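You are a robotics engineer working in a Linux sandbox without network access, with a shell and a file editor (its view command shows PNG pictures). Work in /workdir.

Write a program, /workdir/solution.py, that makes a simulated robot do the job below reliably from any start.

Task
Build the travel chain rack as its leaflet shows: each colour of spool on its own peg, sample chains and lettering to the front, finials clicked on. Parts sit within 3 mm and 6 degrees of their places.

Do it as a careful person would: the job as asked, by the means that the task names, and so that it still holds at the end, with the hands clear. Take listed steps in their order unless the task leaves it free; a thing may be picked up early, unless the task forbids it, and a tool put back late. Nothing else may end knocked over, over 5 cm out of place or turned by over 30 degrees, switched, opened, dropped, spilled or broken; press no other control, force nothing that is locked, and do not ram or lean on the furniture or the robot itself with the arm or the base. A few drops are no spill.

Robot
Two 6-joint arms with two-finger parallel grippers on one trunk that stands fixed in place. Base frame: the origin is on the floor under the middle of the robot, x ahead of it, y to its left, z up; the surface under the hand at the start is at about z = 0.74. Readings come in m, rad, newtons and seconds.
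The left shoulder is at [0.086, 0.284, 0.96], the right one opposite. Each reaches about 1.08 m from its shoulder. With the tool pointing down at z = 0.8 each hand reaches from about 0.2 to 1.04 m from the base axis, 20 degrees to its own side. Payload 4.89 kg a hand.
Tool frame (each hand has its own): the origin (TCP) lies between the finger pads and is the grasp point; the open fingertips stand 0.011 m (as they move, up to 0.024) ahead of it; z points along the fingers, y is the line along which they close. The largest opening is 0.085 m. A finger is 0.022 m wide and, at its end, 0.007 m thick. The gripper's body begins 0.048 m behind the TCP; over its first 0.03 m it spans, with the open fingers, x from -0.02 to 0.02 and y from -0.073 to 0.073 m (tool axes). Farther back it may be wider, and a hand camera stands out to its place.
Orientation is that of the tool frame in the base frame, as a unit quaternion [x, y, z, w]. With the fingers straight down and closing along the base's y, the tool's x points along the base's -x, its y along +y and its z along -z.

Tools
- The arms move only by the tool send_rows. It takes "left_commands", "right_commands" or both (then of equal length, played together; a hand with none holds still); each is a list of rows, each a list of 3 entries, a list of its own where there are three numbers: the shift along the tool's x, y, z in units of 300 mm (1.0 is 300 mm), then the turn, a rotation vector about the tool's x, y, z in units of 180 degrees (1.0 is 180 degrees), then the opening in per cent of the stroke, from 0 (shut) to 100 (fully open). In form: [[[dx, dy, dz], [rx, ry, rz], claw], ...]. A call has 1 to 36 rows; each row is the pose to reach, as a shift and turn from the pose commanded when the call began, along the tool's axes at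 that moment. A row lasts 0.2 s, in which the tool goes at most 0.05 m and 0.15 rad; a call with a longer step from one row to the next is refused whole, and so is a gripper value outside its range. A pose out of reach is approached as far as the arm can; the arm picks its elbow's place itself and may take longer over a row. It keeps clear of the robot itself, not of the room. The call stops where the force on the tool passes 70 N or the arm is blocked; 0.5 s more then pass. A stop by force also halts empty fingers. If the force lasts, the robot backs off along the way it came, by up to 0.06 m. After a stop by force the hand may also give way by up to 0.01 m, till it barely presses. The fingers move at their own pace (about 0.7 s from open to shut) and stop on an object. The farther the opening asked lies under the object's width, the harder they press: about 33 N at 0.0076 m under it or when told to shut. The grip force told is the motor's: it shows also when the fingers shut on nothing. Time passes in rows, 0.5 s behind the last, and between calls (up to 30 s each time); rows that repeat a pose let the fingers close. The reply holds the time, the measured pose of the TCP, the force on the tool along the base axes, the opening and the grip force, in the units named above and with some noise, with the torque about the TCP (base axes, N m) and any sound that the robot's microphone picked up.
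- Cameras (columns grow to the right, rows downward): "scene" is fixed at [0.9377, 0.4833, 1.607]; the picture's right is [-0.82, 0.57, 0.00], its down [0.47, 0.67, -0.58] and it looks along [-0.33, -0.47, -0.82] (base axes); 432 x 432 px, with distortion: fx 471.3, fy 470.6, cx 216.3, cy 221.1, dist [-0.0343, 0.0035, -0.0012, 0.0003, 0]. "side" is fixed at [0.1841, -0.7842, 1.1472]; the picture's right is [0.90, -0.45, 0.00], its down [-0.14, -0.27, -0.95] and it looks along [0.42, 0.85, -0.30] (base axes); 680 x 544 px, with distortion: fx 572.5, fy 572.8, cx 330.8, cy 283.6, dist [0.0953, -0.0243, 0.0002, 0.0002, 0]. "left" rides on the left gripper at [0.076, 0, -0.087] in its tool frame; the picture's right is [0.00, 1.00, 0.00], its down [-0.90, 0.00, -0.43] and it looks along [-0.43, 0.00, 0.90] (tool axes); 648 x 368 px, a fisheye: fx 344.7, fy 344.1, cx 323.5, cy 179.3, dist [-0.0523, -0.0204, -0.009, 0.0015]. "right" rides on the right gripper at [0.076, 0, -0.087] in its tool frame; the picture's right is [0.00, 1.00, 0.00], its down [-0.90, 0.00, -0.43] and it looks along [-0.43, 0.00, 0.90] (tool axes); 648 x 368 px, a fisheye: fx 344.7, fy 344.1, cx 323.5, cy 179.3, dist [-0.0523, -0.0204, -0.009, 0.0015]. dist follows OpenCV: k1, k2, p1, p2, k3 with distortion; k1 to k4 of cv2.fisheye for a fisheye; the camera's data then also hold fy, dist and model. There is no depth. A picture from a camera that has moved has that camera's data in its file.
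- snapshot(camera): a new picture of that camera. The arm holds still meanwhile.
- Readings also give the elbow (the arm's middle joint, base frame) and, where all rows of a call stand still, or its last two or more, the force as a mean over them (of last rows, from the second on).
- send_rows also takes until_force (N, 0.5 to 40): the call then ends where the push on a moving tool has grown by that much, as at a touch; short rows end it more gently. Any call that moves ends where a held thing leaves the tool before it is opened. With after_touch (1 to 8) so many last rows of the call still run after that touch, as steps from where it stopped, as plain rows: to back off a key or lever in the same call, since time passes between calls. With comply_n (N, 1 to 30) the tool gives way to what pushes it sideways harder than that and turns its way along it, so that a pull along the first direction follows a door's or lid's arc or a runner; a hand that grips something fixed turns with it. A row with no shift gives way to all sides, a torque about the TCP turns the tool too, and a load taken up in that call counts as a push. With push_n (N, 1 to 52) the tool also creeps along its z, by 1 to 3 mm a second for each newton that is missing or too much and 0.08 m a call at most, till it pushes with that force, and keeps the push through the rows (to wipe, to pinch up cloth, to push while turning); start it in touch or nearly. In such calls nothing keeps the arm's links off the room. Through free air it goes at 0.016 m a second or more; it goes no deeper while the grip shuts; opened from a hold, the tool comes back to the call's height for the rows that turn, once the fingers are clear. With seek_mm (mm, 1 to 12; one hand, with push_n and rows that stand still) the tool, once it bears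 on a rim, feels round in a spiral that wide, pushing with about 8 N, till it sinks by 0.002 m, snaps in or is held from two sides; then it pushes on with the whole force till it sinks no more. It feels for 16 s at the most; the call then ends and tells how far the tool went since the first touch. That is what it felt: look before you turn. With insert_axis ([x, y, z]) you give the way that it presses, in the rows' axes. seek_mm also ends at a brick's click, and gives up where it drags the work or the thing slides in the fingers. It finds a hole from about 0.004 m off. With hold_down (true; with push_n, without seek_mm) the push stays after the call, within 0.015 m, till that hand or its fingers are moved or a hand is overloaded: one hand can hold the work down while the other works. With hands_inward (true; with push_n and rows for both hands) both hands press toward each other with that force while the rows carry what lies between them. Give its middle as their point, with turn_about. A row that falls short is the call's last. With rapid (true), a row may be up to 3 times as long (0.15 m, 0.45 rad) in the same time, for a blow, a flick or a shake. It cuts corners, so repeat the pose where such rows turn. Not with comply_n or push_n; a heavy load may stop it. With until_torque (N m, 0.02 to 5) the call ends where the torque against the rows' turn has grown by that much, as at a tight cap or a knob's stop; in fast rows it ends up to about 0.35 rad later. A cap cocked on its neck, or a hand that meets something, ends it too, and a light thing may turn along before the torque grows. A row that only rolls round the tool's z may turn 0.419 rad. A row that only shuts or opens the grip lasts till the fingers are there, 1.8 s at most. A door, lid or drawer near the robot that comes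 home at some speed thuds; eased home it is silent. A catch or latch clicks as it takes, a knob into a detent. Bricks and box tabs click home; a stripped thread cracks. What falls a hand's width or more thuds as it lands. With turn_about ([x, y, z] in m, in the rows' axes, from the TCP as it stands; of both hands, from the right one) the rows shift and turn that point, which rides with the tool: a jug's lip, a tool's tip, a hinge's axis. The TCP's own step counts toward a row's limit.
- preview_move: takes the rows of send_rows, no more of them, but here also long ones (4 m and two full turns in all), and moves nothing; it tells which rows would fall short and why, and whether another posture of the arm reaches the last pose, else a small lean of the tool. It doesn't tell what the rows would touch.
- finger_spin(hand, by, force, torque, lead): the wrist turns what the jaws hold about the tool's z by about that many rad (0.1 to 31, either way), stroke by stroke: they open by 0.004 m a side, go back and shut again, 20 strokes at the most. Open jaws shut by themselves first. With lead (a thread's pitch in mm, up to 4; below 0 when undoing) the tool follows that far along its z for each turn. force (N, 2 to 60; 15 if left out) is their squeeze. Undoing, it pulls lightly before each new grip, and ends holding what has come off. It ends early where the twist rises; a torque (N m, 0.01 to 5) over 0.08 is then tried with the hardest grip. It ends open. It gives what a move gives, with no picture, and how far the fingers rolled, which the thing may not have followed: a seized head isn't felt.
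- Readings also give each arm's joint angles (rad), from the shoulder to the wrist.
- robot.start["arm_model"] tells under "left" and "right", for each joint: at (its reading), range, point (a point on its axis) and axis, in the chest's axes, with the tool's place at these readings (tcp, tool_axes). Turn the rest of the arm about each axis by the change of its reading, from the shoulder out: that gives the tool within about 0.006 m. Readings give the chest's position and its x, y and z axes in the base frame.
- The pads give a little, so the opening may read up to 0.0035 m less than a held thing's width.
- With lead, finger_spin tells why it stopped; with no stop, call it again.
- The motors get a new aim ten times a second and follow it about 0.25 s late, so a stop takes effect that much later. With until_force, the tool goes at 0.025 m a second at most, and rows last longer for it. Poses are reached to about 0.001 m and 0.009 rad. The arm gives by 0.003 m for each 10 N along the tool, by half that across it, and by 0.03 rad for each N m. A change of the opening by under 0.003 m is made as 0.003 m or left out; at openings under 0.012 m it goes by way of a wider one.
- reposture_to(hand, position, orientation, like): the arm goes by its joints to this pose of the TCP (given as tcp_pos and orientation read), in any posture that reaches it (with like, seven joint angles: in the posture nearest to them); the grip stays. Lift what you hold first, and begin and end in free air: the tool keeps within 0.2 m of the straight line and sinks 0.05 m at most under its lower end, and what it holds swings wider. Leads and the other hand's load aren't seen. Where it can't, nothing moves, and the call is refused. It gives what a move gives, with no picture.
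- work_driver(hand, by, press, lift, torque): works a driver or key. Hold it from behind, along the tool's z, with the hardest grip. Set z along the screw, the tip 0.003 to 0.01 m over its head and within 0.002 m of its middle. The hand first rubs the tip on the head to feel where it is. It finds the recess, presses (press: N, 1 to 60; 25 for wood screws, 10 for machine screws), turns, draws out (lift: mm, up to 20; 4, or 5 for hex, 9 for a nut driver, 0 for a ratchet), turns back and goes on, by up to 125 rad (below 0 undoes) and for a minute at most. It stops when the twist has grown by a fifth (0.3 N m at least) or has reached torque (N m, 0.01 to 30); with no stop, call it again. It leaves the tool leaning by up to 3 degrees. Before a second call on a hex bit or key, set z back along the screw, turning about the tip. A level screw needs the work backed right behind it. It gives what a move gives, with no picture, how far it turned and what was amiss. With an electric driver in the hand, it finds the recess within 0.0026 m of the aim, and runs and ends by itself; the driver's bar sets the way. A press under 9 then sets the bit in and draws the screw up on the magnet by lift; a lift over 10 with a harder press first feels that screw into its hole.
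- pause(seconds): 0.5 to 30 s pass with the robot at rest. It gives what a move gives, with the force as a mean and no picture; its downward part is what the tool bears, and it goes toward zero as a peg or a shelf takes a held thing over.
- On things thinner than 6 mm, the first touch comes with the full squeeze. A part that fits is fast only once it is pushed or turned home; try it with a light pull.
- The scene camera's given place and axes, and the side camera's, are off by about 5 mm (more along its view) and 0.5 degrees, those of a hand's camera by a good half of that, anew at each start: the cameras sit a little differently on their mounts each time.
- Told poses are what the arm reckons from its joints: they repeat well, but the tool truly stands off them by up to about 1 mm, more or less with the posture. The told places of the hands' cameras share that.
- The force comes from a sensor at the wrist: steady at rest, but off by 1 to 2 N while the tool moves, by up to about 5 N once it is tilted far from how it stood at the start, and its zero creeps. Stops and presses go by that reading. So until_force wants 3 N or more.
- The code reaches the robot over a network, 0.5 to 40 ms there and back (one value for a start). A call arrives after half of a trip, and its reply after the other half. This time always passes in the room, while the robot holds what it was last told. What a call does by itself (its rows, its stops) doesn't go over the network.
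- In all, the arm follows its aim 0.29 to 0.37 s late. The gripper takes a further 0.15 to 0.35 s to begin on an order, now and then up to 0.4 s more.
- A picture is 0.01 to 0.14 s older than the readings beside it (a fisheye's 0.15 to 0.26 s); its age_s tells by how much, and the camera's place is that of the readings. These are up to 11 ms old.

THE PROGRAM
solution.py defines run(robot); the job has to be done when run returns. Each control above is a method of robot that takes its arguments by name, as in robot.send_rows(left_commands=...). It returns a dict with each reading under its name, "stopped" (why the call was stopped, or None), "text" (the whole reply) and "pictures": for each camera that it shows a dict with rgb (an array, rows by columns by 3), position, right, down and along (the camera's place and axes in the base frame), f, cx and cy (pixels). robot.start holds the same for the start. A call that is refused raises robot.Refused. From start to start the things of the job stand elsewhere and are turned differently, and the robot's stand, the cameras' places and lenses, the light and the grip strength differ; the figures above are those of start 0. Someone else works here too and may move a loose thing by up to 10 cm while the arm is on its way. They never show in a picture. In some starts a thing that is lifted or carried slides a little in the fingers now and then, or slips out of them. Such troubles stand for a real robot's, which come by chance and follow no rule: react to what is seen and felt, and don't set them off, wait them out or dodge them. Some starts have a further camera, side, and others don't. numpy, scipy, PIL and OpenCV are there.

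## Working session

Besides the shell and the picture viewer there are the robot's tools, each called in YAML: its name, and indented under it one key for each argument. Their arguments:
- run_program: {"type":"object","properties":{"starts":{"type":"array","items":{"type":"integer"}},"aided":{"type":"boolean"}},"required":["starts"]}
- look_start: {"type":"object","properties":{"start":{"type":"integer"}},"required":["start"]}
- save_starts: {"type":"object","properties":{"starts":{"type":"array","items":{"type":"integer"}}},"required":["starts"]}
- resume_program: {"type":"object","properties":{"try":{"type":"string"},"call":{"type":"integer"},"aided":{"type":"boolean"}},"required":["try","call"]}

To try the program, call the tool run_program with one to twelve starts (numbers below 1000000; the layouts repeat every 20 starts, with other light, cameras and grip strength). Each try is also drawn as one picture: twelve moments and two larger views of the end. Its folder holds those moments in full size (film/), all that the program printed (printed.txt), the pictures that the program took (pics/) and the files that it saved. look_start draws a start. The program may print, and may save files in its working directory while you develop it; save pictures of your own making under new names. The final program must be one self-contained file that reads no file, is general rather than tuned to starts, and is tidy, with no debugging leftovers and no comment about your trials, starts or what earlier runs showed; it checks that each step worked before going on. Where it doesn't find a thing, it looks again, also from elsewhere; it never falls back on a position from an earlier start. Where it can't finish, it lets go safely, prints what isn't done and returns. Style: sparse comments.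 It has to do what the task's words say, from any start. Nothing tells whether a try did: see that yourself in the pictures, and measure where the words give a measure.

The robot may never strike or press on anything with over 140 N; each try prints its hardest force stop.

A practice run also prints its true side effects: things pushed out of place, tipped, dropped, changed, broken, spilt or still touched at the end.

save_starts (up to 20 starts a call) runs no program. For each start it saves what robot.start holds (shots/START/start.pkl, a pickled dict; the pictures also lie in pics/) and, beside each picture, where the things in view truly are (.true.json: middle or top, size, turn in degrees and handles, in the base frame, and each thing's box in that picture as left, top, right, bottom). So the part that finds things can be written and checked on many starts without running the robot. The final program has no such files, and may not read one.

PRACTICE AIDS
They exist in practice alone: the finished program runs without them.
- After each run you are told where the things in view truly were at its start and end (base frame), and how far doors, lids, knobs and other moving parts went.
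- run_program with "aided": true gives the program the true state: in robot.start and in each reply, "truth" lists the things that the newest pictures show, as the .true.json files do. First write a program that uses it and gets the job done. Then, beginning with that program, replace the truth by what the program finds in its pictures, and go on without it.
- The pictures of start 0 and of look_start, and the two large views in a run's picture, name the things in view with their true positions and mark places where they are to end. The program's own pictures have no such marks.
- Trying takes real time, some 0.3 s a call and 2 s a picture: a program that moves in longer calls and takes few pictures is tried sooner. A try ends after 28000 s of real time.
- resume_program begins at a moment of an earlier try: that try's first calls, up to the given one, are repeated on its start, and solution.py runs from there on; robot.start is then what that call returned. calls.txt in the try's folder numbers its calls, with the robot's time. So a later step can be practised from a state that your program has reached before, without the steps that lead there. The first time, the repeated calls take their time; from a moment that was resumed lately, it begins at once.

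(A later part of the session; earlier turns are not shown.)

```bash
cd /workdir; cat src/g_job.py
```

```text
# ---------------------------------------------------------------- the job

# entry is how far above its seat a part first meets what it sits on
Step = namedtuple('Step', 'kind colour seat support entry')
STEPS = [
    *(Step('cheek', None, (x, 0, 8), 'base', 13) for x in (90, -90)),
    *(Step('shelf', None, seat, 'cheek', 13) for seat in ((0, -31, 61), (0, 35, 106))),
    *(Step('spool', c, (x, 35, 116), 'shelf', 26.3) for x, c in zip(PEGS, ('black', 'pink', 'white', 'purple'))),
    *(Step('spool', c, (x, -31, 71), 'shelf', 26.3) for x, c in zip(PEGS, ('red', 'blue', 'yellow', 'green'))),
    *(Step('bar', None, seat, 'cheek', 28) for seat in ((0, 4.2, 78), (0, -61.2, 33))),
    Step('rail', None, (0, 66, 191), 'cheek', 22.6),
    *(Step('finial', None, (x, 66, 205), 'cheek', 8.6) for x in (-90, 90)),
    Step('sign', None, (0, 66, 196), 'rail', 9),
]
# x, y, z, yaw and lean of the tool
LOOKOUTS = {
    'left': [(740, 520, 1070, -90, -15), (680, 380, 1070, -90, 0), (690, 300, 1070, 0, -5), (600, 230, 1060, 50, -5),
             (480, 280, 1050, 0, -15), (540, 480, 1070, -40, -15)],
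    'right': [(700, -200, 1060, 90, 0), (650, -60, 1060, 0, -10), (480, -30, 1050, 0, -15), (430, -270, 1050, 0, -15),
              (600, -330, 1050, 0, -15), (790, -330, 1070, 0, 0), (760, -220, 1070, -90, -10)],
}


class Job:
    def __init__(self, robot):
        self.arms = [Arm(robot, side) for side in ('left', 'right')]
        self.parts, self.clutter, self.failed_poses, self.handled = [], None, [], []
        self.load = self.in_hand = self.held_width = None
        self.variety, self.tries, self.unclicked = itertools.cycle((0, 35, -35)), 0, 0

    @property
    def arm(self):
        return self.arms[0]

    @property
    def known(self):
        return [part for part in self.parts if not part.lost]

    @property
    def rack(self):
        return [part for part in self.parts if part.seat is not None]

    def of_kind(self, kind):
        return [part for part in self.parts if part.kind == kind]

    def fitting(self, step):
        return [part for part in self.of_kind(step.kind) if part.colour == step.colour]

    def steps_left(self):
        return [step for step in STEPS if not any(part.seat == step.seat for part in self.parts)]

    def planner(self, *left_out):
        return Planner(self.arms, without(self.known, self.load, *left_out), self.clutter, self.failed_poses, self.tries)

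    # ---- moving

    def body(self):
        """Points on the hand and on what it holds."""
        points = hand_points(round(max(self.arm.width, self.arm.opening)))
        return np.r_[points, apply(self.in_hand, self.load.solid.skin)] if self.load else points

    def above(self, tool, least):
        tool = backed(tool, least)
        return shift(z=self.planner().lift_needed(tool, self.body(), 15)) @ tool

    def go(self, *stops, **options):
        """Moves the arm and tells whether it arrived; raises if the load slips out."""
        start = self.arm.pose
        arrived = self.arm.go(*stops, **options)
        if self.load and self.arm.width < min(self.held_width - 3, 0.75 * self.held_width):
            part, self.load = self.load, None
            back = (start - self.arm.pose)[:3, 3]
            part.pose, part.lost = shift(*unit(back) * min(70, norm(back))) @ self.arm.pose @ self.in_hand, True
            raise Trouble(f'the {part.name} slipped out')
        return arrived

    def travel(self, goal):
        for _ in range(2):
            if self.go(*self.planner().route(goal, self.body()), rest=3):
                return
        self.failed_poses.append(goal)
        raise Trouble('the arm did not arrive')

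    def fly(self, goal, rest=0):
        """Takes the empty hand to a high pose, over everything on the table."""
        self.arm.go(self.arm.drawn_in(shift(z=max(0, 1060 - self.arm.pose[2, 3])) @ self.arm.pose), goal, rest=rest)

    def park(self):
        self.fly(tool_down((330, 620 * self.arm.outward, 1100)))

    def use(self, arm):
        if arm is not self.arm:
            self.park()
            self.arms.reverse()

    # ---- looking

    def tour(self):
        views, turned = [], next(self.variety)
        for arm in list(self.arms):
            self.use(arm)
            self.fly(arm.drawn_in(shift(z=max(0, 1060 - arm.pose[2, 3])) @ arm.pose))
            arm.opening = arm.STROKE
            for x, y, z, yaw, lean in LOOKOUTS[arm.side]:
                self.fly(arm.drawn_in(tool_down((x, y, z), yaw + turned, lean)), rest=3)
                views.append(arm.look())
        return views

    def survey(self):
        views = []
        for _ in range(3):
            views += self.tour()
            self.parts = take_stock(self.arms, views)
            log_stock(self.parts)  #D
            if all(sum(part.merit > sure for part in self.of_kind(kind)) == count for kind, count, sure in STOCK):
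                break
        for kind, count, _ in STOCK:
            if len(self.of_kind(kind)) < count:
                raise Trouble(f'a {kind} is not to be seen')
        self.clutter = Clutter(views, self.parts)
        self.of_kind('base')[0].seat = (0, 0, 0)

    def look_around(self, spot):
        self.use(min(self.arms, key=lambda arm: max(norm((spot - arm.root)[:2]), 800)))
        arm, views, turned = self.arm, [], next(self.variety)
        for yaw, lean in ((-80, 15), (0, -15), (0, 20), (80, 15)):
            tool = tool_down(spot, bearing(spot - arm.root) + yaw + turned, lean) @ shift(-25, 0, -220)
            self.travel(self.above(arm.drawn_in(tool), 0))
            views.append(arm.look())
        return views

    def confirm(self, parts, views, slack):
        """Fits the parts as one, and tells whether they are still about where they were."""
        poses = [part.pose for part in parts]
        share = settle(parts, views, slack, self.known)
        log('confirm', parts[0].name, len(parts), share, untwist(inv(poses[0]) @ parts[0].pose) * DEG)  #D
        log_parts(self.known)  #D
        # the rack's parts have play, so that together they fit less well than one alone
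        there = share >= (0.35 if len(parts) > 1 and apart(poses[0], parts[0].pose)[0] < 2.5 else 0.5)
        if not there:
            for part, pose in zip(parts, poses):
                part.pose = pose
        return there

    def refind(self, part, views, chart, sure):
        """Moves a lost part to where it most likely lies; it stays lost unless that is sure."""
        group = [part] + [other for other in self.parts if other.carrier is part]
        riders = [(rider.kind, inv(part.pose) @ rider.pose) for rider in group[1:]]
        others = without(self.known, *group)
        found = find(part, 1, views, others, chart, rests(part.kind), riders)
        for new, *_ in found:
            new.merit *= self.clutter.discount(new)
        log('refind', part.name, [(s, fmt(p.middle), round(tilt(p.pose))) for s, _, p in DBG[-1][:3]])  #D
        LOG['views'][-1].setdefault('hunts', []).append((part.kind, part.colour, (part.pose, part.origin), len(views), [(p.kind, p.pose, p.colour, p.seat) for p in others]))  #D
        if part.kind in SITES and not (found and found[0][0].merit > 0.85):
            found += [[new] for new in Hunt(part, views, others, self.clutter).find()]
            log('hunted', [(round(float(g[0].merit), 2), fmt(g[0].middle), round(tilt(g[0].pose))) for g in found[:4]])  #D
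        best, before = max(found, key=lambda new: new[0].merit, default=None), part.pose
        if best and best[0].merit > 0.4:
            for member, new in zip(group, best):
                member.pose = new.pose
            part.lost, part.front_known = best[0].merit < sure, bool(riders) or best[0].front_known
            face(part, views, self.known)
            if part.kind == 'sign':
                # a sign seldom spins round as it falls, which tells head from foot where it lies on its face
                if part.pose[:, 0] @ before[:, 0] < 0:
                    part.pose = part.pose @ shift(z=50) @ turn('y', 180)
                misread(part, views, self.known)

    def relocate(self, part):
        """Looks for a part that is not where it was, and for others that may have gone with it."""
        last = part.pose
        for wide, sure in ((False, 0.7), (False, 0.55), (True, 0.8), (False, 0.55)):
            spot = part.middle * (1, 1, 0) + UP * (part.middle[2] if part.seat else TABLE + 20)
            views = self.tour() if wide else self.look_around(spot)
            if part.seat and self.confirm(self.rack if part.kind == 'base' else [part], views, 2):
                part.lost = False
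                return
            if part.kind != 'base':
                part.seat = part.carrier = None
            for other in without(self.known, *self.rack):
                if norm(other.middle - spot) < 220 and other.kind not in ('easel', 'leaflet'):
                    if sum(t.count > 25 for t in traces([other], views, 1, without(self.known, other))) > 1:
                        other.lost = not self.confirm([other], views, 3)
            for other in self.parts:
                if other.lost:
                    self.refind(other, views, Chart() if wide else Chart(spot[:2] - 300, spot[:2] + 300), sure)
            log_parts(self.known)  #D
            if not part.lost:
                return
        part.pose = last
        raise Trouble(f'the {part.name} is not to be seen')

    def check_load(self, views):
        """Finds how the part sits in the fingers."""
        def fitted(sag, slack, bonus, swung=0):
            pose = shift(z=-sag) @ pads @ turn('y', swung) @ inv(pads) @ tool @ self.in_hand
            move, share = fit([part.at(pose)], views, pads, slack)
            return share + bonus, move @ pose

        part, tool = self.load, views[0].tool
        pads = tool @ shift(z=tip_reach(views[0].width) - 8)
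        # a cheek is seen edge-on, which tells little of a slide
        doubt, swing = (0.2, 2) if part.kind == 'cheek' and len(views) == 1 else (0.08, 6)
        fits = [fitted(0, (2, 0.3, 0.3, 0.3, 0, 0.5), doubt), fitted(0, (8, 0.3, 8, 0.3, swing, 0.5), 0)]
        if fits[0][0] < 0.6 + doubt or part.kind == 'cheek':
            fits += [fitted(sag, (3, 0.3, 4, 0.3, swing / 2, 0.5), -0.02) for sag in (10, 16, 22, 28)]
        if fits[0][0] < 0.6 + doubt and part.kind in ('shelf', 'bar', 'rail'):
            fits += [fitted(sag, (12, 0.3, 4, 0.3, 2, 0.5), -0.08, swung)
                     for sag, swung in grid((0, 8, 16), range(-16, 17, 4)) if swung]
        log('in hand', *[x for s, p in [(fits[0][0] - doubt, fits[0][1]), max(fits[1:], key=lambda f: f[0])] for x in (s, untwist(inv(pads) @ p @ inv(tool @ self.in_hand) @ pads) * DEG)], views[0].width)  #D
        part.pose = max(fits, key=lambda found: found[0])[1]
        self.in_hand = inv(tool) @ part.pose

    # ---- taking and placing

    def close_on(self, part, hold):
        """Brings the fingers round the part, which has just been seen, and shuts them."""
        arm, tool, start = hold.arm, part.pose @ hold.grasp.tool, hold.arm.pose
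        if arm.opening != hold.opening:
            arm.grip(hold.opening)
        way = unit((start - tool)[:3, 3])
        way = unit(way - (way @ tool[:3, 1]) * tool[:3, 1]) * (norm((start - tool)[:3, 3]) - 5)
        self.failed_poses.append(tool)
        if not arm.go(shift(*way) @ tool, tool, until_force=6) and apart(arm.pose, tool)[0] > 2.5:
            arm.go(start)
            raise Trouble(f'the fingers met something above the {part.name}')
        arm.grip(0)
        if abs(arm.width - hold.grasp.width) > 3.5:
            arm.grip(hold.opening)
            arm.go(start)
            raise Trouble(f'the fingers missed the {part.name}')
        self.failed_poses.pop()
        off = untwist(inv(arm.pose) @ tool) * (1, 0, 1, 0, 1, 0)
        self.load, self.in_hand, self.held_width = part, twist(off) @ inv(hold.grasp.tool), arm.width
        part.seat = part.carrier = None

    def take(self, part, hold):
        self.use(hold.arm)
        part.pose = hold.pose
        self.arm.opening = max(hold.opening, 45)
        self.travel(self.above(part.pose @ hold.grasp.tool, 45))
        if not self.confirm([part], [self.arm.look()], 5):
            part.lost = True
            raise Trouble(f'the {part.name} has been moved')
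        part.origin, part.lost = part.pose, True
        self.close_on(part, hold)
        part.lost = False
        self.go(shift(z=22) @ self.arm.pose, step=12)

    def hand_over(self, hold):
        giver, part, width = self.arm, self.load, self.held_width
        self.travel(hold.pose @ inv(self.in_hand))
        hold.arm.opening = max(hold.opening, 45)
        hold.arm.go(hold.pose @ hold.grasp.tool @ shift(z=-70), rest=3)
        try:
            self.check_load([giver.look(), hold.arm.look()])
            log_parts(self.known)  #D
            self.close_on(part, hold)
        except Trouble:
            hold.arm.go(tool_down((330, 620 * hold.arm.outward, 1100)))
            raise
        giver.grip(width + 14)
        giver.go(giver.pose @ shift(z=-80), step=20)
        self.use(hold.arm)

    def let_go(self, pose):
        self.load.pose = self.load.origin = pose
        self.arm.grip(self.held_width + EASE)
        self.load = None
        self.go(shift(z=30) @ self.arm.pose, step=15)

    def set_down(self, pose):
        self.travel(self.above(pose @ inv(self.in_hand), 35))
        self.check_load([self.arm.look()])
        tool = pose @ inv(self.in_hand)
        self.go(shift(z=10) @ tool, until_force=5)
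        self.go(shift(z=-4) @ tool, step=2, until_force=4)
        self.load.lost = (self.arm.pose - tool)[2, 3] > 3
        self.let_go(pose)

    def draw_aside(self, part, holds):
        self.use(holds[0].arm)
        (start, end), self.arm.opening = [hold.pose @ hold.grasp.tool for hold in holds], 0
        self.travel(self.above(start, 25))
        part.lost = True
        self.go(shift(z=8) @ start, until_force=5)
        if not self.go(shift(z=-6) @ start, step=1.5, until_force=4) and apart(self.arm.pose, start)[0] < 8:
            self.go(end @ inv(start) @ self.arm.pose, step=3, push_n=3)
            part.pose = holds[1].pose
        self.go(shift(z=25) @ self.arm.pose, step=15)

    def supports(self, step):
        parts = [part for part in self.rack if part.kind == step.support]
        ranges = [norm(np.subtract(part.seat, step.seat)) for part in parts]
        return [part for part, far in zip(parts, ranges) if far < min(ranges) + 1]

    def seat_of(self, step):
        supports = sorted(self.supports(step), key=lambda part: part.seat)
        offsets = [np.subtract(step.seat, part.seat) for part in supports]
        if len(supports) == 1:
            return supports[0].pose @ shift(*offsets[0])
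        left, right = (apply(part.pose, offset * (0, 1, 1)) for part, offset in zip(supports, offsets))
        return shift(*(left + right) / 2) @ turn('z', bearing(right - left))

    def aim(self, step, twin):
        """Looks at the load and the rack; gives the tool's pose with the load on its seat."""
        views = [self.arm.look()]
        self.check_load(views)
        if not self.confirm(self.rack, views, 5):
            self.rack[0].lost = True
            raise Trouble('the rack has been moved')
        for support in self.supports(step):
            self.confirm([support], views, 1)
        return self.seat_of(step) @ twin @ inv(self.in_hand)

    def feel_in(self, step, tool, drop):
        """Lowers the load onto its seat; where it lands on a rim, tries again a little aside."""
        def home(short):
            # after a slide in the fingers, it is the drop from the rim that tells the seat
            below_rim = any(-5 < stop - short - step.entry < 2.5 for stop in stops.values())
            return short < max(drop + 1.5, min(step.entry - 5, 7)) or below_rim

        across = turn('z', bearing(tool[:, 1]) - 90)
        nudges, centre, stops = grid(np.arange(-7, 8), np.arange(-2, 3), [0]) * 1.2, np.zeros(3), {}
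        for _ in range(26):
            k = min(stops, key=stops.get, default=None)
            clear = step.entry + 4 + np.clip(stops.get(k, 0), 0, 25)
            if k is None or not home(stops[k]):
                k = min(set(range(len(nudges))) - set(stops), key=lambda n: norm((nudges[n] - centre) * (1, 2.8, 0)))
            aimed = shift(*apply(across, nudges[k])) @ tool
            if stops:
                self.go(shift(z=max(clear - (self.arm.pose - tool)[2, 3], 5)) @ self.arm.pose, step=10)
            clear = (self.arm.pose - tool)[2, 3]
            self.go(shift(z=clear) @ aimed, shift(z=drop or -2.5) @ aimed, step=1.5, until_force=6)
            short = (self.arm.pose - tool)[2, 3]
            log('inserted', nudges[k], short, inv(across)[:3, :3] @ (self.arm.pose - aimed)[:3, 3], inv(across)[:3, :3] @ self.arm.force)  #D
            if home(short):
                return
            if short < min([step.entry, *stops.values()]) - 0.7:
                centre = nudges[k]
            stops[k] = short
        self.go(shift(z=step.entry + 5) @ self.arm.pose, step=10)
        raise Trouble(f'the {self.load.name} does not go onto its seat')

    def click_on(self, finial):
        hold = self.planner(finial).pressing(finial)
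        self.use(hold.arm)
        tool, self.arm.opening = hold.pose @ hold.grasp.tool, 0
        self.travel(self.above(tool, 25))
        for push in (22, 30, 40):
            self.go(shift(z=5) @ tool, until_force=5)
            self.go(shift(z=-0.65 * push) @ tool, step=0.9, until_force=push)
            log('pressed', push, (self.arm.pose - tool)[:3, 3], self.arm.force, self.arm.sounds)  #D
            self.go(shift(z=15) @ self.arm.pose, step=5)
            if any(word in sound for arm in self.arms for sound in arm.sounds for word in ('snap', 'click')):
                return True
        return False

    def insert(self, step, hold):
        part, twin = self.load, inv(self.seat_of(step)) @ hold.pose
        self.travel(self.above(hold.pose @ inv(self.in_hand), step.entry + 35))
        for arm in self.arms:
            arm.sounds.clear()
        tool = self.aim(step, twin)
        self.go(shift(z=(self.arm.pose - tool)[2, 3] - 5) @ tool, shift(z=step.entry + 5) @ tool, rest=3, until_force=5)
        tool = self.aim(step, twin)
        self.feel_in(step, tool, hold.drop)
        self.let_go(self.seat_of(step))
        part.seat, part.carrier = step.seat, self.rack[0]
        self.travel(self.above(tool, 70))
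        if not self.confirm([part], [self.arm.look()], 1.5):
            part.lost = True
            self.relocate(part)
        if not part.seat:
            raise Trouble(f'the {part.name} is not on its seat')
        if part.kind == 'finial' and not self.click_on(part):
            self.unclicked += 1
        if part.kind == 'sign' and misread(part, self.look_around(part.middle - 50 * UP), self.known):
            part.seat = part.carrier = None
            raise Trouble('the sign reads the wrong way')

    # ---- choosing

    def ways(self, steps):
        """Lists of (holds, part, step) that bring one of the steps nearer, the straightest first."""
        def goals(step):
            return [self.seat_of(step) @ twin for twin in twins(step.kind)]

        def to_seats(method, parts):
            return [(method(self.planner(part), part, goals(step)), part, step) for part in parts for step in steps]

        def to_table(method, parts):
            return [(method(self.planner(part), part, self.planner().clearings(part)), part, None) for part in parts]

        def drawn(parts):
            return [(self.planner(part).drawing(part), part, None) for part in parts]

        alike = self.fitting(steps[0])
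        loose = [part for part in alike if part.seat is None]
        # what has fallen against the rack has to go before more is built over it
        loose = [part for part in loose if clearance(apply(part.pose, part.solid.skin), self.rack, 3) < 3] or loose
        yield drawn([part for part in loose if Planner.blocked(part, 150 * UP, self.rack)])
        yield to_seats(Planner.transfer, loose)
        for part in loose:
            for other in without(self.parts, part, *self.rack):
                if other.kind in SITES and other.distance(apply(part.pose, part.solid.core)).min() < 60:
                    if self.planner(part, other).transfer(part, goals(steps[0])):
                        yield to_table(Planner.transfer, [other])
        if steps[0].kind == 'cheek' and all(tilt(part.pose) < 10 for part in loose):
            yield to_seats(Planner.transfer, [part for part in alike if part.seat])
        yield to_table(Planner.transfer, loose)
        yield to_seats(Planner.handover, loose)
        yield to_table(Planner.handover, loose)
        yield to_table(Planner.rescue, loose)
        yield drawn(loose)
        for part in loose:
            part.lost = True

    def choose(self, steps):
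        def cost(holds, part, step):
            # of a pair, the harder one goes first, and leaves a way for the other
            rest = [plan_cost(way[0]) for way in ways if way[1] is not part and way[2] is not step]
            return 0.9 * plan_cost(holds) + min(rest, default=20)

        for ways in self.ways(steps):
            ways = [way for way in ways if way[0]]
            if ways:
                return min(ways, key=lambda way: cost(*way))
        raise Trouble(f'there is no way to take and place the {steps[0].kind}')

    def advance(self):
        """Moves one part: onto its seat or, where that takes more than one go, to a better place."""
        steps = self.steps_left()
        steps = [step for step in steps if step.kind == steps[0].kind in ('cheek', 'finial')] or steps[:1]
        for part in self.rack[:1] + self.handled + self.fitting(steps[0]):
            if part.lost:
                self.relocate(part)
            if not part.front_known:
                face(part, self.look_around(part.middle), self.known)
                part.front_known = True
        holds, part, step = self.choose(steps)
        self.handled = [part]
        log('== plan', part.name, 'to', step and step.seat, describe(holds))  #D
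        if not holds[0].grasp.width:
            self.draw_aside(part, holds)
            return
        self.take(part, holds[0])
        if len(holds) > 2:
            self.hand_over(holds[1])
        if step:
            self.insert(step, holds[-1])
        else:
            self.set_down(holds[-1].pose)

    def unload(self):
        """Stands what the hand still holds on a free piece of the table."""
        part, grasp = self.load, Grasp(0, inv(self.in_hand), self.held_width)
        poses = [pose @ rest for pose in self.planner().clearings(part) for rest in rests(part.kind)]
        self.set_down(min(poses, key=lambda pose: strain(self.arm, pose @ grasp.tool) + tilt(pose) / 90))
        part.lost = True

    def build(self):
        self.survey()
        tries = Counter()
        while self.steps_left():
            step = self.steps_left()[0]
            self.tries = tries[step] = tries[step] + 1
            if self.tries > 12:
                raise Trouble(f'the {step.kind} takes too many tries')
            try:
                if self.load:
                    self.unload()
                self.advance()
            except Trouble as trouble:
                print(f'{trouble}; trying again')
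                log('TROUBLE', trouble)  #D

    def withdraw(self):
        if self.load:
            with suppress(Trouble):
                self.unload()
        self.park()


def run(robot):
    job = Job(robot)
    try:
        job.build()
        log_parts(job.known)  #D
    except (Trouble, robot.Refused) as trouble:
        print(f'stopping: {trouble}')
    job.withdraw()
    for step in job.steps_left():
        print('not done:', *filter(None, (step.colour, step.kind)))
    if job.unclicked:
        print(f'not done: {job.unclicked} of the finials gave no click')
```

```bash
cd /workdir; cat src/y_debug.py; cat src/d_find.py
```

```text
DBG = []
DEG = np.array([1, 1, 1, 57.3, 57.3, 57.3])
LOG = dict(text=[], views=[], calls=0, clock=0)
def fmt(a):
    if isinstance(a, np.ndarray): return '[' + ' '.join(f'{x:.1f}' if abs(x) >= 1 else f'{x:.2f}' for x in a.ravel()) + ']'
    if isinstance(a, (float, np.floating)): return f'{a:.2f}'
    return str(a)
def log(*a):
    LOG['text'].append(f"{LOG['clock']:.0f}s v{len(LOG['views'])-1} " + ' '.join(map(fmt, a)))
def log_move(arm, batch, options):
    r = arm.reply; LOG['calls'] += 1; LOG['clock'] = r.get('clock', 0)
    extra = {k: str(v).replace('the force on the tool changed by as much as was asked; the commanded pose now lies on the row\'s line, as far along as the tool got', 'touch')[:150] for k, v in r.items() if not k.startswith(('left', 'right', 'chest', 'stopped in')) and k not in ('text', 'pictures', 'clock', 'truth', 'taken') and v}
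    log('   move', LOG['calls'], arm.side[0], len(batch), arm.pose[:3, 3], 'err', (arm.pose - batch[-1])[:3, 3], 'F', arm.force, 'w', arm.width, options or '', extra or '')
def log_view(arm, reply):
    LOG['calls'] += 1
    pic = dict(reply['pictures'][arm.side]); pic['rgb'] = cv2.imencode('.png', np.asarray(pic['rgb']))[1]
    truth = reply.get('truth')
    LOG['views'].append(dict(tag='', pic=pic, pose=arm.pose, width=arm.width, side=arm.side, cal=(arm.mount, 0, arm.cast), truth=truth, call=LOG['calls']))
def log_parts(parts):
    if LOG['views']: LOG['views'][-1]['parts'] = [(p.kind, p.pose, p.colour, p.seat) for p in parts if p.kind in SOLIDS]
def log_stock(parts):
    log('stock', ' '.join(f'{p.kind[:3]} {p.merit:.2f}' for p in parts if p.merit)); log_parts(parts)
def describe(holds):
    out = [f'cost {plan_cost(holds):.2f}']
    for h in holds:
        t = h.pose @ h.grasp.tool
        if h is not holds[-1]: out.append(h.arm.side + ' ' + fmt(apply(h.grasp.tool, (0, 0, tip_reach(h.grasp.width) - 11))))
        out.append(f"(c{h.cost:.1f} lean {180-tilt(t):.0f} open {h.opening:.0f} drop {h.drop} roll {np.degrees(h.arm.stance(t)[6]):.0f} str {h.arm.stretch(t):.0f})")
    return ' '.join(out)
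def test_survey(robot):
    job = Job(robot); job.survey(); log_parts(job.parts)
def test_drops(robot):
    seed = int(np.asarray(robot.start['pictures']['left']['rgb']).sum()) % 100003
    rng = np.random.default_rng(seed)
    odds = dict(cheek=0.2, shelf=0.25, spool=0.25, bar=0.35, rail=0.5, finial=0.5, sign=0.7)
    odds.update(ODDS)
    take, travel, pending, done = Job.take, Job.travel, [], set()
    def take2(self, part, hold):
        take(self, part, hold)
        if part not in done and rng.random() < odds[part.kind]: pending.append(1)
        done.add(part)
    def travel2(self, goal):
        if pending and self.load:
            pending.clear(); arm = self.arm
            stops = [arm.pose] + self.planner().route(goal, self.body())
            poses = [p for a, b in zip(stops, stops[1:]) for p in arm.between(a, b)]
            k = min(int(rng.integers(*odds.get('rows', (0, 6)))), max(len(poses) - 4, 0)); poses = poses[:k + 3]
            rows = [[(s[:3] / 300).tolist(), (s[3:] / np.pi).tolist(), 0 if i < k else (self.held_width + 6) / .853] for i, s in enumerate(untwist(inv(arm.commanded) @ p) for p in poses)]
            start = arm.pose
            arm.read(robot.send_rows(**{f'{arm.side}_commands': rows})); arm.commanded = arm.pose if arm.reply['stopped'] else poses[-1]
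            log_move(arm, poses, {}); log('== DROP', self.load.name, k, (arm.pose - start)[:3, 3])
            arm.grip(0)
            part, self.load = self.load, None
            if arm.width > 2: arm.grip(80); arm.grip(0)
            back = (start - arm.pose)[:3, 3]
            part.pose, part.lost = shift(*unit(back) * min(70, norm(back))) @ arm.pose @ self.in_hand, True
            raise Trouble(f'DROP {part.name}')
        travel(self, goal)
    close_on = Job.close_on
    def close2(self, part, hold):
        pose = part.pose
        if part not in done and rng.random() < odds.get('slide', 0.15) * (3 if part.kind == 'cheek' else 1):
            tip = apply(hold.grasp.tool, (0, 0, tip_reach(hold.grasp.width)))[2]
            top = dict(cheek=98 if tip > 45 else 53, shelf=10, finial=16).get(part.kind, part.solid.high[2])
            sag = rng.uniform(0.4, 1) * np.clip(top - tip - 6, 0, 26)
            part.pose = shift(z=sag) @ pose; log('== SLIDE', part.name, sag); done.add(part)
        close_on(self, part, hold)
    Job.take, Job.travel, Job.close_on = take2, travel2, close2
    _run(robot)
ODDS = {}
TEST = None
_run = run
def run(robot):
    import pickle, time
    t0 = time.time()
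    try:
        (TEST or _run)(robot)
    finally:
        log('real', time.time() - t0, 'cpu', time.process_time())
        open('log.txt', 'w').write('\n'.join(LOG['text']) + '\n')
        pickle.dump(LOG['views'], open('log.pkl', 'wb'))
def test_usage(robot):
    import resource, time
    global find
    t0, plain = time.time(), find
    def noisy(sample, *a, **k):
        print(sample.kind, round(time.time() - t0), round(time.process_time()), resource.getrusage(resource.RUSAGE_SELF).ru_maxrss // 1024, end='; ', flush=True)
        return plain(sample, *a, **k)
    find = noisy
    print('limits', resource.getrlimit(resource.RLIMIT_AS), resource.getrlimit(resource.RLIMIT_CPU), flush=True)
    test_survey(robot)
    print('end', round(time.time() - t0), resource.getrusage(resource.RUSAGE_SELF).ru_maxrss // 1024)
def test_mix(robot):
    mode = int(np.asarray(robot.start['pictures']['left']['rgb']).sum()) % 2
    choose, done = Job.choose, []
    def choose2(self, steps):
        sign = self.of_kind('sign')[0]
        if steps[0].kind == 'sign' and not done and (mode == 0 or tilt(sign.pose) > 30):
            c = shift(*sign.solid.middle); sign.pose = sign.pose @ c @ turn('y' if mode else 'z', 180) @ inv(c); done.append(1)
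            print('FLIP', mode); log('== FLIP', mode)
        return choose(self, steps)
    Job.choose = choose2
    test_drops(robot)
# ---------------------------------------------------------------- finding things
# Hues are log red, log blue and log brightness against the table's.

WOOD = (0.22, -0.18, 0.0), (0.12, 0.12, 0.5)
LOOKS = {
    'base': ((0.29, -0.29, 0.0), (0.12, 0.1, 0.5)), 'shelf': WOOD, 'rail': WOOD,
    'cheek': ((0.18, -0.11, -0.05), (0.09, 0.09, 0.5)),
    'bar': ((0.5, 0.26, -0.8), (0.18, 0.13, 0.5)),
    'sign': ((0.25, 0.03, 0.0), (0.12, 0.08, 0.5)),
    'finial': ((0.35, -0.75, -0.7), (0.2, 0.35, 0.6)),
    'stand': ((0.35, -0.22, -0.7), (0.14, 0.12, 0.35)),
    'easel': ((0.1, 0.04, 0.1), (0.06, 0.07, 0.4)),
    'table': ((0.01, -0.005, -0.2), (0.035, 0.035, 0.3)),
    'mat': ((0.17, -0.12, -0.15), (0.035, 0.03, 0.3)),
}
PAINTS = {
    'green': (-0.51, -0.34, -0.35), 'white': (0.06, 0.06, 0.34), 'red': (0.9, 0.02, -0.34),
    'black': (0.07, 0.08, -0.65), 'purple': (0.41, 0.64, -0.15), 'blue': (-0.22, 0.52, -0.23),
    'yellow': (0.13, -0.7, 0.02), 'pink': (0.3, 0.2, 0.21),
}
LOOKS.update({paint: (hue, (0.06 + 0.25 * norm(hue[:2]),) * 2 + (0.4,)) for paint, hue in PAINTS.items()})
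ROUND = ('spool', 'finial')
PALE = ('base', 'cheek', 'shelf', 'rail', 'sign', 'white', 'easel', 'leaflet')
# kind, count and the merit from which a find is sure
STOCK = (('base', 1, 0.5), ('stand', 1, 0.5), ('easel', 1, 0.4), ('bar', 2, 0.5), ('shelf', 2, 0.5), ('rail', 1, 0.5),
         ('spool', 8, 0.55), ('finial', 2, 0.7))
FALLS = {
    'spool': [('y', 90)], 'finial': [('y', 90), ('y', 180)], 'cheek': [('y', 90), ('y', -90)],
    'bar': [('x', 90), ('x', 180)], 'shelf': [('x', 90), ('x', 120)], 'rail': [('x', 90), ('x', 180)], 'sign': [('x', 90)],
}


def likeness(hues, kind):
    if kind not in LOOKS:
        return np.ones(hues.shape[:-1], np.float32)
    middle, spread = np.float32(LOOKS[kind])
    return 1 / (1 + ((((hues - middle) / spread) ** 2).sum(-1) / 3) ** 3)


def coloured(view, kind):
    """Where the view shows the kind's colour; pale things may be burnt out to white."""
    if kind not in view.masks:
        burnt = np.float32(view.soft[..., :2].sum(-1) > 480) * (kind in PALE)
        view.masks = {kind: np.maximum(likeness(view.hue, kind) * (1 - likeness(view.hue, 'table')), 0.8 * burnt)}
    return view.masks[kind]


def burnt_away(hues, burnt, wanted):
    """What the hues lack of the wanted one, as far as the channels that are burnt out can account for it."""
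    levels = (hues - np.float32(wanted))[..., (0, 2, 1)] * np.float32([1, 0, 1])
    return (burnt * (levels.max(-1, keepdims=True) - levels)) @ View.SHADES


def edges_of(hue, like, faint):
    """Edges beside a colour, as complex numbers with twice their direction."""
    slope = sum(part * cv2.Sobel(hue, -1, *order) for part, order in ((1 / 8, (0, 1)), (1j / 8, (1, 0))))
    doubled = (slope ** 2).sum(-1)
    return cv2.dilate(like, np.ones((5, 5))) * doubled / (np.abs(doubled) + faint ** 2)


class Chart:
    """A grid over a piece of the table, onto which views are laid."""
    CELL = 2.0

    def __init__(self, low=(230, -680), high=(1230, 680)):
        self.low = np.array(low, float)
        self.shape = tuple(4 * cv2.getOptimalDFTSize(int(n)) for n in (high - self.low) / self.CELL / 4)

    def lay(self, view, height, image):
        """The image as it would lie at this height, and how well the view sees each cell."""
        coarse = grid(*[np.arange(1.5, n, 4) for n in self.shape]) * self.CELL + self.low
        points = np.c_[coarse, np.full(len(coarse), height)].reshape(self.shape[0] // 4, -1, 3)
        sight = view.eye - points
        fine = np.dstack([view.project(points), 1e5 * np.maximum(sight[..., 2], 0) / norm(sight) ** 3])
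        u, v, weight = cv2.split(cv2.resize(np.float32(fine), self.shape[::-1]))
        return cv2.remap(image, u, v, cv2.INTER_LINEAR), weight * cv2.remap(view.clear, u, v, cv2.INTER_NEAREST)

    def edges(self, views, height, kind):
        total, seen = np.zeros(self.shape, np.complex64), np.full(self.shape, 0.1, np.float32)
        for view in views:
            hue, weight = self.lay(view, height, view.hue)
            total += weight * edges_of(hue, likeness(hue, kind), 0.05)
            seen += weight
        return total / seen

    def spots(self, views, kind, rest, count):
        """The likeliest poses of a part that lies on the table as rest tells."""
        solid = SOLIDS[kind]
        rows = solid.outline(apply(inv(rest), (1, 2, 9000)))
        points, tangents = apply(rest, rows[:, 0]), rows[:, 1] @ rest[:3, :3].T
        flat = (np.abs(tangents[:, 2]) < 0.8) & (rows[:, 2] @ rest[2, :3] > -0.05)
        points, tangents = points[flat], tangents[flat]
        spectrum = fft.fft2(self.edges(views, TABLE + np.median(points[:, 2]), kind))
        size = norm(points[:, :2]).max()
        yaws = [0] if kind in ROUND and abs(rest[2, 2]) > 0.9 else np.linspace(0, 360, 2 * int(size / 2 + 6), False)
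        best, best_yaw = np.full(self.shape, -1.0), np.zeros(self.shape)
        for yaw in yaws:
            cells = np.rint(apply(turn('z', yaw), points)[:, :2] / self.CELL).astype(int) % self.shape
            stamp = np.zeros(self.shape, np.complex64)
            np.add.at(stamp, tuple(cells.T), -(apply(turn('z', yaw), tangents) @ (1, 1j, 0)) ** 2 / len(cells))
            score = fft.ifft2(spectrum * fft.fft2(stamp).conj()).real
            best_yaw[score > best], best = yaw, np.maximum(best, score)
        peaks = np.argwhere((best == ndimage.maximum_filter(best, 7)) & (best > 0.1))
        peaks = peaks[np.argsort(-best[tuple(peaks.T)])[:count]]
        return [shift(*(self.low + cell * self.CELL), TABLE) @ turn('z', best_yaw[tuple(cell)]) @ rest for cell in peaks]


class Clutter:
    """Things that are not of the kit, as the space where no view sees through to the ground."""
    CELL = 6.0

    def __init__(self, views, parts):
        self.bounds = np.array([(300, -640, TABLE + 3), (1060, 720, TABLE + 240)])
        axes = [np.arange(a, b, self.CELL) for a, b in self.bounds.T]
        points = grid(*axes)
        votes = np.zeros(len(points))
        for view in views:
            ground = np.float32(self.may_show(view, 'table') | self.may_show(view, 'mat'))
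            ground = cv2.morphologyEx(cv2.medianBlur(ground, 5), cv2.MORPH_OPEN, np.ones((7, 7)))
            verdict = view.clear * view.beside(parts) * (1 - 100 * ground)
            for left in np.array_split(np.flatnonzero(votes >= 0), 8):
                votes[left] += ndimage.map_coordinates(verdict, view.project(points[left])[:, ::-1].T, order=0)
        votes = votes.reshape([*map(len, axes)])
        # things need a foot, and what lies before the table's edge is the floor
        feet = ndimage.binary_opening((votes[..., :2] >= 3).any(2), np.ones((2, 2)))
        table = np.cumsum(votes[..., 0] < 0, axis=0) > 3
        filled = (votes >= 3) & ndimage.binary_dilation(feet & table, iterations=3)[..., None]
        sure = (axes[2] < TABLE + 12) | ndimage.binary_erosion(votes >= 5)
        filled = ndimage.binary_propagation(sure & filled, np.ones((3, 3, 3)), filled)
        filled[..., 0] = feet
        self.filled, self.votes = filled, votes  #D
        filled = np.maximum.accumulate(filled[..., ::-1], axis=2)[..., ::-1]
        self.field = self.CELL * (ndimage.distance_transform_edt(~filled) - ndimage.distance_transform_edt(filled) - 0.5)

    @staticmethod
    def may_show(view, kind):
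        burnt = view.soft > view.BURNT
        return (likeness(view.hue + burnt_away(view.hue, burnt, LOOKS[kind][0]), kind) > 0.5) & ~burnt.all(-1)

    def distance(self, points):
        return ndimage.map_coordinates(self.field, (points - self.bounds[0]).T / self.CELL, order=1, mode='nearest')

    def discount(self, part):
        """What a find is worth there: other things may well look like the part."""
        return 1 - 0.25 * (self.distance(apply(part.pose, part.solid.core)) < 15).mean()


def settle(parts, views, slack, others):
    """Fits things that stand on a level support, in place; gives the agreement."""
    first = parts[0]
    carrier = shift(*first.middle) @ turn('z', bearing(first.pose[:, 0 if abs(first.pose[2, 0]) < 0.7 else 1]))
    spin = 0 if first.kind in ROUND and abs(first.pose[2, 2]) > 0.9 else np.degrees(slack / first.solid.radius)
    move, share = fit(parts, views, carrier, (slack, slack, 0, 0, 0, min(spin, 12)), others)
    for part in parts:
        part.pose = move @ part.pose
    return share


def overlaps(part, others, share=0.04):
    core = apply(part.pose, part.solid.core)
    return any((other.distance(core) < 0).mean() > share for other in others)


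def paint_misfits(part, views, others):
    """How unlike each paint the upper sides of a spool's flanges look."""
    points = np.concatenate([ring(12) * r + (0, 0, z) for r, z in ((8.5, 0), (8.5, 43), (13.5, 2.2), (13.5, 40.8))])
    normals = np.r_[[-UP] * 12, [UP] * 12, ring(12), ring(12)] @ part.pose[:3, :3].T
    points, normals = apply(part.pose, points[normals[:, 2] > 0.6]), normals[normals[:, 2] > 0.6]
    facing = [(view, points[normals @ unit(view.eye - part.middle) > 0.35]) for view in views]
    hues = np.concatenate([view.hues(spots, others) for view, spots in facing])
    if not len(hues):
        return np.full(len(PAINTS), 0.3)
    burnt = np.concatenate([view.read(view.soft, spots, others) > view.BURNT for view, spots in facing])
    paints = list(PAINTS.values())
    errors = hues[:, None] + 0.8 * burnt_away(hues[:, None], burnt[:, None], paints) - paints
    errors[burnt.all(1), :, 2] = errors[burnt.all(1), :, 2].clip(0)
    misfits = norm(errors * (1, 1, 0.4))
    return 0.7 * np.percentile(misfits, 65, axis=0) + 0.3 * misfits.mean(0)


def resembles(part, views, others):
    """From 0 to 1: whether the part has its colour and, if small, stands on plain ground."""
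    others = without(others, part)
    if part.kind == 'spool':
        misfits = paint_misfits(part, views, others)
        misfit = misfits[list(PAINTS).index(part.colour)] if part.colour else misfits.min()
        share = np.clip(2 - (2 * misfit - misfits.min()) / 0.35, 0, 1)
    else:
        core = apply(part.pose, part.solid.core)
        likes = np.concatenate([view.read(coloured(view, part.kind), core, others) for view in views])
        share = min(1, 2 * likes.mean()) if len(likes) else 0.0
    if part.kind in ROUND:
        ground = ring(16) * (part.solid.radius + 3) + (*part.middle[:2], TABLE)
        around = np.concatenate([view.hues(ground, [part, *others]) for view in views])
        if len(around):
            share *= min(1, 1.4 * (norm((around - np.median(around, 0)) * (1, 1, 0.7)) < 0.3).mean())
    return share


def merit_of(part, share, views, others):
    seen = len({t.view for t in traces([part], views, 1, others)})
    return share * resembles(part, views, others) * min(1, (seen + 2) / (min(len(views), 3) + 2))


def rests(kind):
    """The poses in which a part can lie on the table, upright first."""
    solid = SOLIDS[kind]
    turns = [turn(axis, angle) for axis, angle in FALLS.get(kind, ())]
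    return [np.eye(4)] + [shift(*-apply(t, solid.middle)[:2], -apply(t, solid.skin)[:, 2].min()) @ t for t in turns]


def find(sample, count, views, known, chart, lying=(np.eye(4),), riders=()):
    """Up to count parts like the sample, best first, each in a list with what rides on it."""
    found = []
    for rest in lying:
        for pose in chart.spots(views, sample.kind, rest, 2 * count + 8):
            for flip in (0, 180) if riders else (0,):
                about = shift(*sample.solid.middle)
                part = sample.at(pose @ about @ turn('z', flip) @ inv(about))
                group = [part] + [Part(rider, part.pose @ seat) for rider, seat in riders]
                if not overlaps(part, known) and resembles(part, views, known + group) > 0.3:
                    share = settle(group, views, 20 if part.kind == 'easel' else 5, known)
                    found.append((merit_of(part, share, views, known + group[1:]), group))
    kept = []
    for share, group in sorted(found, key=lambda f: -f[0]):
        if share > 0.4 and len(kept) < count and not overlaps(group[0], sum(kept, [])):
            group[0].merit = share
            kept.append(group)
    DBG.append([(round(float(s), 2), g in kept, g[0]) for s, g in sorted(found, key=lambda f: -f[0]) if g in kept or not overlaps(g[0], sum(kept, []))])  #D
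    return kept


def legibility(sign, view, others):
    """How well the view shows the word where the sign's pose has it, as a correlation."""
    strokes = np.concatenate([np.linspace(a, b, 20) for line in WORD for a, b in zip(line, line[1:])])
    points = grid(np.arange(-33, 34), [-3.5], np.arange(15, 31))
    points = points[view.shows(apply(sign.pose, points), others)]
    if len(points) < 500 or unit(view.eye - sign.middle) @ sign.pose[:3, 1] > -0.2:
        return 0.0
    ink = np.exp(-cKDTree(strokes).query(points[:, ::2])[0] ** 2 / 5)
    shades = view.sample(view.project(apply(sign.pose, points + grid(range(-2, 3), [1], range(-3, 4))[:, None])), view.hue)
    return np.max(unit(shades[..., 2] - shades[..., 2].mean(1, keepdims=True)) @ unit(ink.mean() - ink))


def misread(sign, views, others):
    """Tells whether the sign's word shows elsewhere than its pose has it, and turns the pose to match."""
    centre = shift(*sign.solid.middle)
    poses = [sign.pose] + [sign.pose @ centre @ turn(axis, 180) @ inv(centre) for axis in 'xyz']
    scores = [max(legibility(sign.at(pose), view, without(others, sign)) for view in views) for pose in poses]
    log('read', np.array(scores))  #D
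    wrong = max(scores) > max(0.55, scores[0] + 0.15)
    if wrong:
        sign.pose = poses[np.argmax(scores)]
    return wrong


def front_evidence(part, views, others):
    """Above zero where the part's front is where its pose has it, below zero where it is opposite."""
    others, votes = without(others, part), 0.0
    for view in views:
        def seen(*axes):
            points = apply(part.pose, grid(*axes))
            hues = view.hues(points, others)
            return hues if len(hues) > 0.45 * len(points) else None

        eye = apply(inv(part.pose), view.eye) - part.solid.middle
        side, square = np.sign(eye[1]), abs(eye[1]) / norm(eye)
        weight = (square > 0.25) * square * (350 / norm(eye)) ** 2
        if part.kind == 'base':
            wood, slot = (seen((-90, 90), s * np.arange(18, 31, 3), [21]) for s in (-1, 1))
            if wood is not None and slot is not None:
                votes += np.median(wood[:, 2]) - np.median(slot[:, 2])
        elif part.kind == 'bar':
            gaps, chains = (seen(np.arange(x, 71, 20), [side * 8], np.arange(18, 43, 3)) for x in (-60, -70))
            if gaps is not None and chains is not None:
                DBG.append((side, weight, gaps[:, :2].mean() - chains[:, :2].mean()))  #D
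                votes -= side * weight * np.clip((gaps[:, :2].mean() - chains[:, :2].mean()) / 0.025 - 1, -1, 1)
        elif part.kind == 'sign':
            face = seen(np.arange(-36, 37, 1.5), [side * 2.5], np.arange(16, 41, 3))
            if face is not None:
                votes -= side * weight * np.clip(np.ptp(np.percentile(face[:, 2], (5, 95))) / 0.1 - 2.4, -1, 1)
    return votes


def face(part, views, others):
    """Turns a part's pose round if its front is seen on the other side."""
    if not part.front_known:
        evidence = front_evidence(part, views, others)
        log('front', part.name, evidence)  #D
        part.front_known = abs(evidence) > 0.2
        if evidence < 0:
            part.pose = part.pose @ turn('z', 180)


def take_stock(arms, views):
    """Calibrates the cameras and finds the whole kit."""
    own = [(arm, [view for view in views if view.arm is arm]) for arm in arms]
    for arm, seen in own:
        calibrate_roughly(arm, seen)
    parts = []
    for kind, count, _ in STOCK:
        chart = Chart()
        if kind == 'easel' and parts:
            chart = Chart(parts[0].middle[:2] - 420, parts[0].middle[:2] + 420)
        if kind in ROUND:
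            for arm, seen in own:
                calibrate(arm, seen, parts)
        for first, *riders in find(Part(kind), count, views, parts, chart, riders=RIDERS.get(kind, ())):
            parts += [first, *riders]
            for rider in riders:
                rider.carrier = first
    spools = [part for part in parts if part.kind == 'spool']
    misfits = np.reshape([paint_misfits(spool, views, without(parts, spool)) for spool in spools], (-1, len(PAINTS)))
    for k, paint in zip(*linear_sum_assignment(misfits)):
        spools[k].colour = list(PAINTS)[paint]
    for part in parts:
        if part.kind not in ('easel', 'leaflet'):
            settle([part], views, 2, parts)
            face(part, views, parts)
    return parts
```

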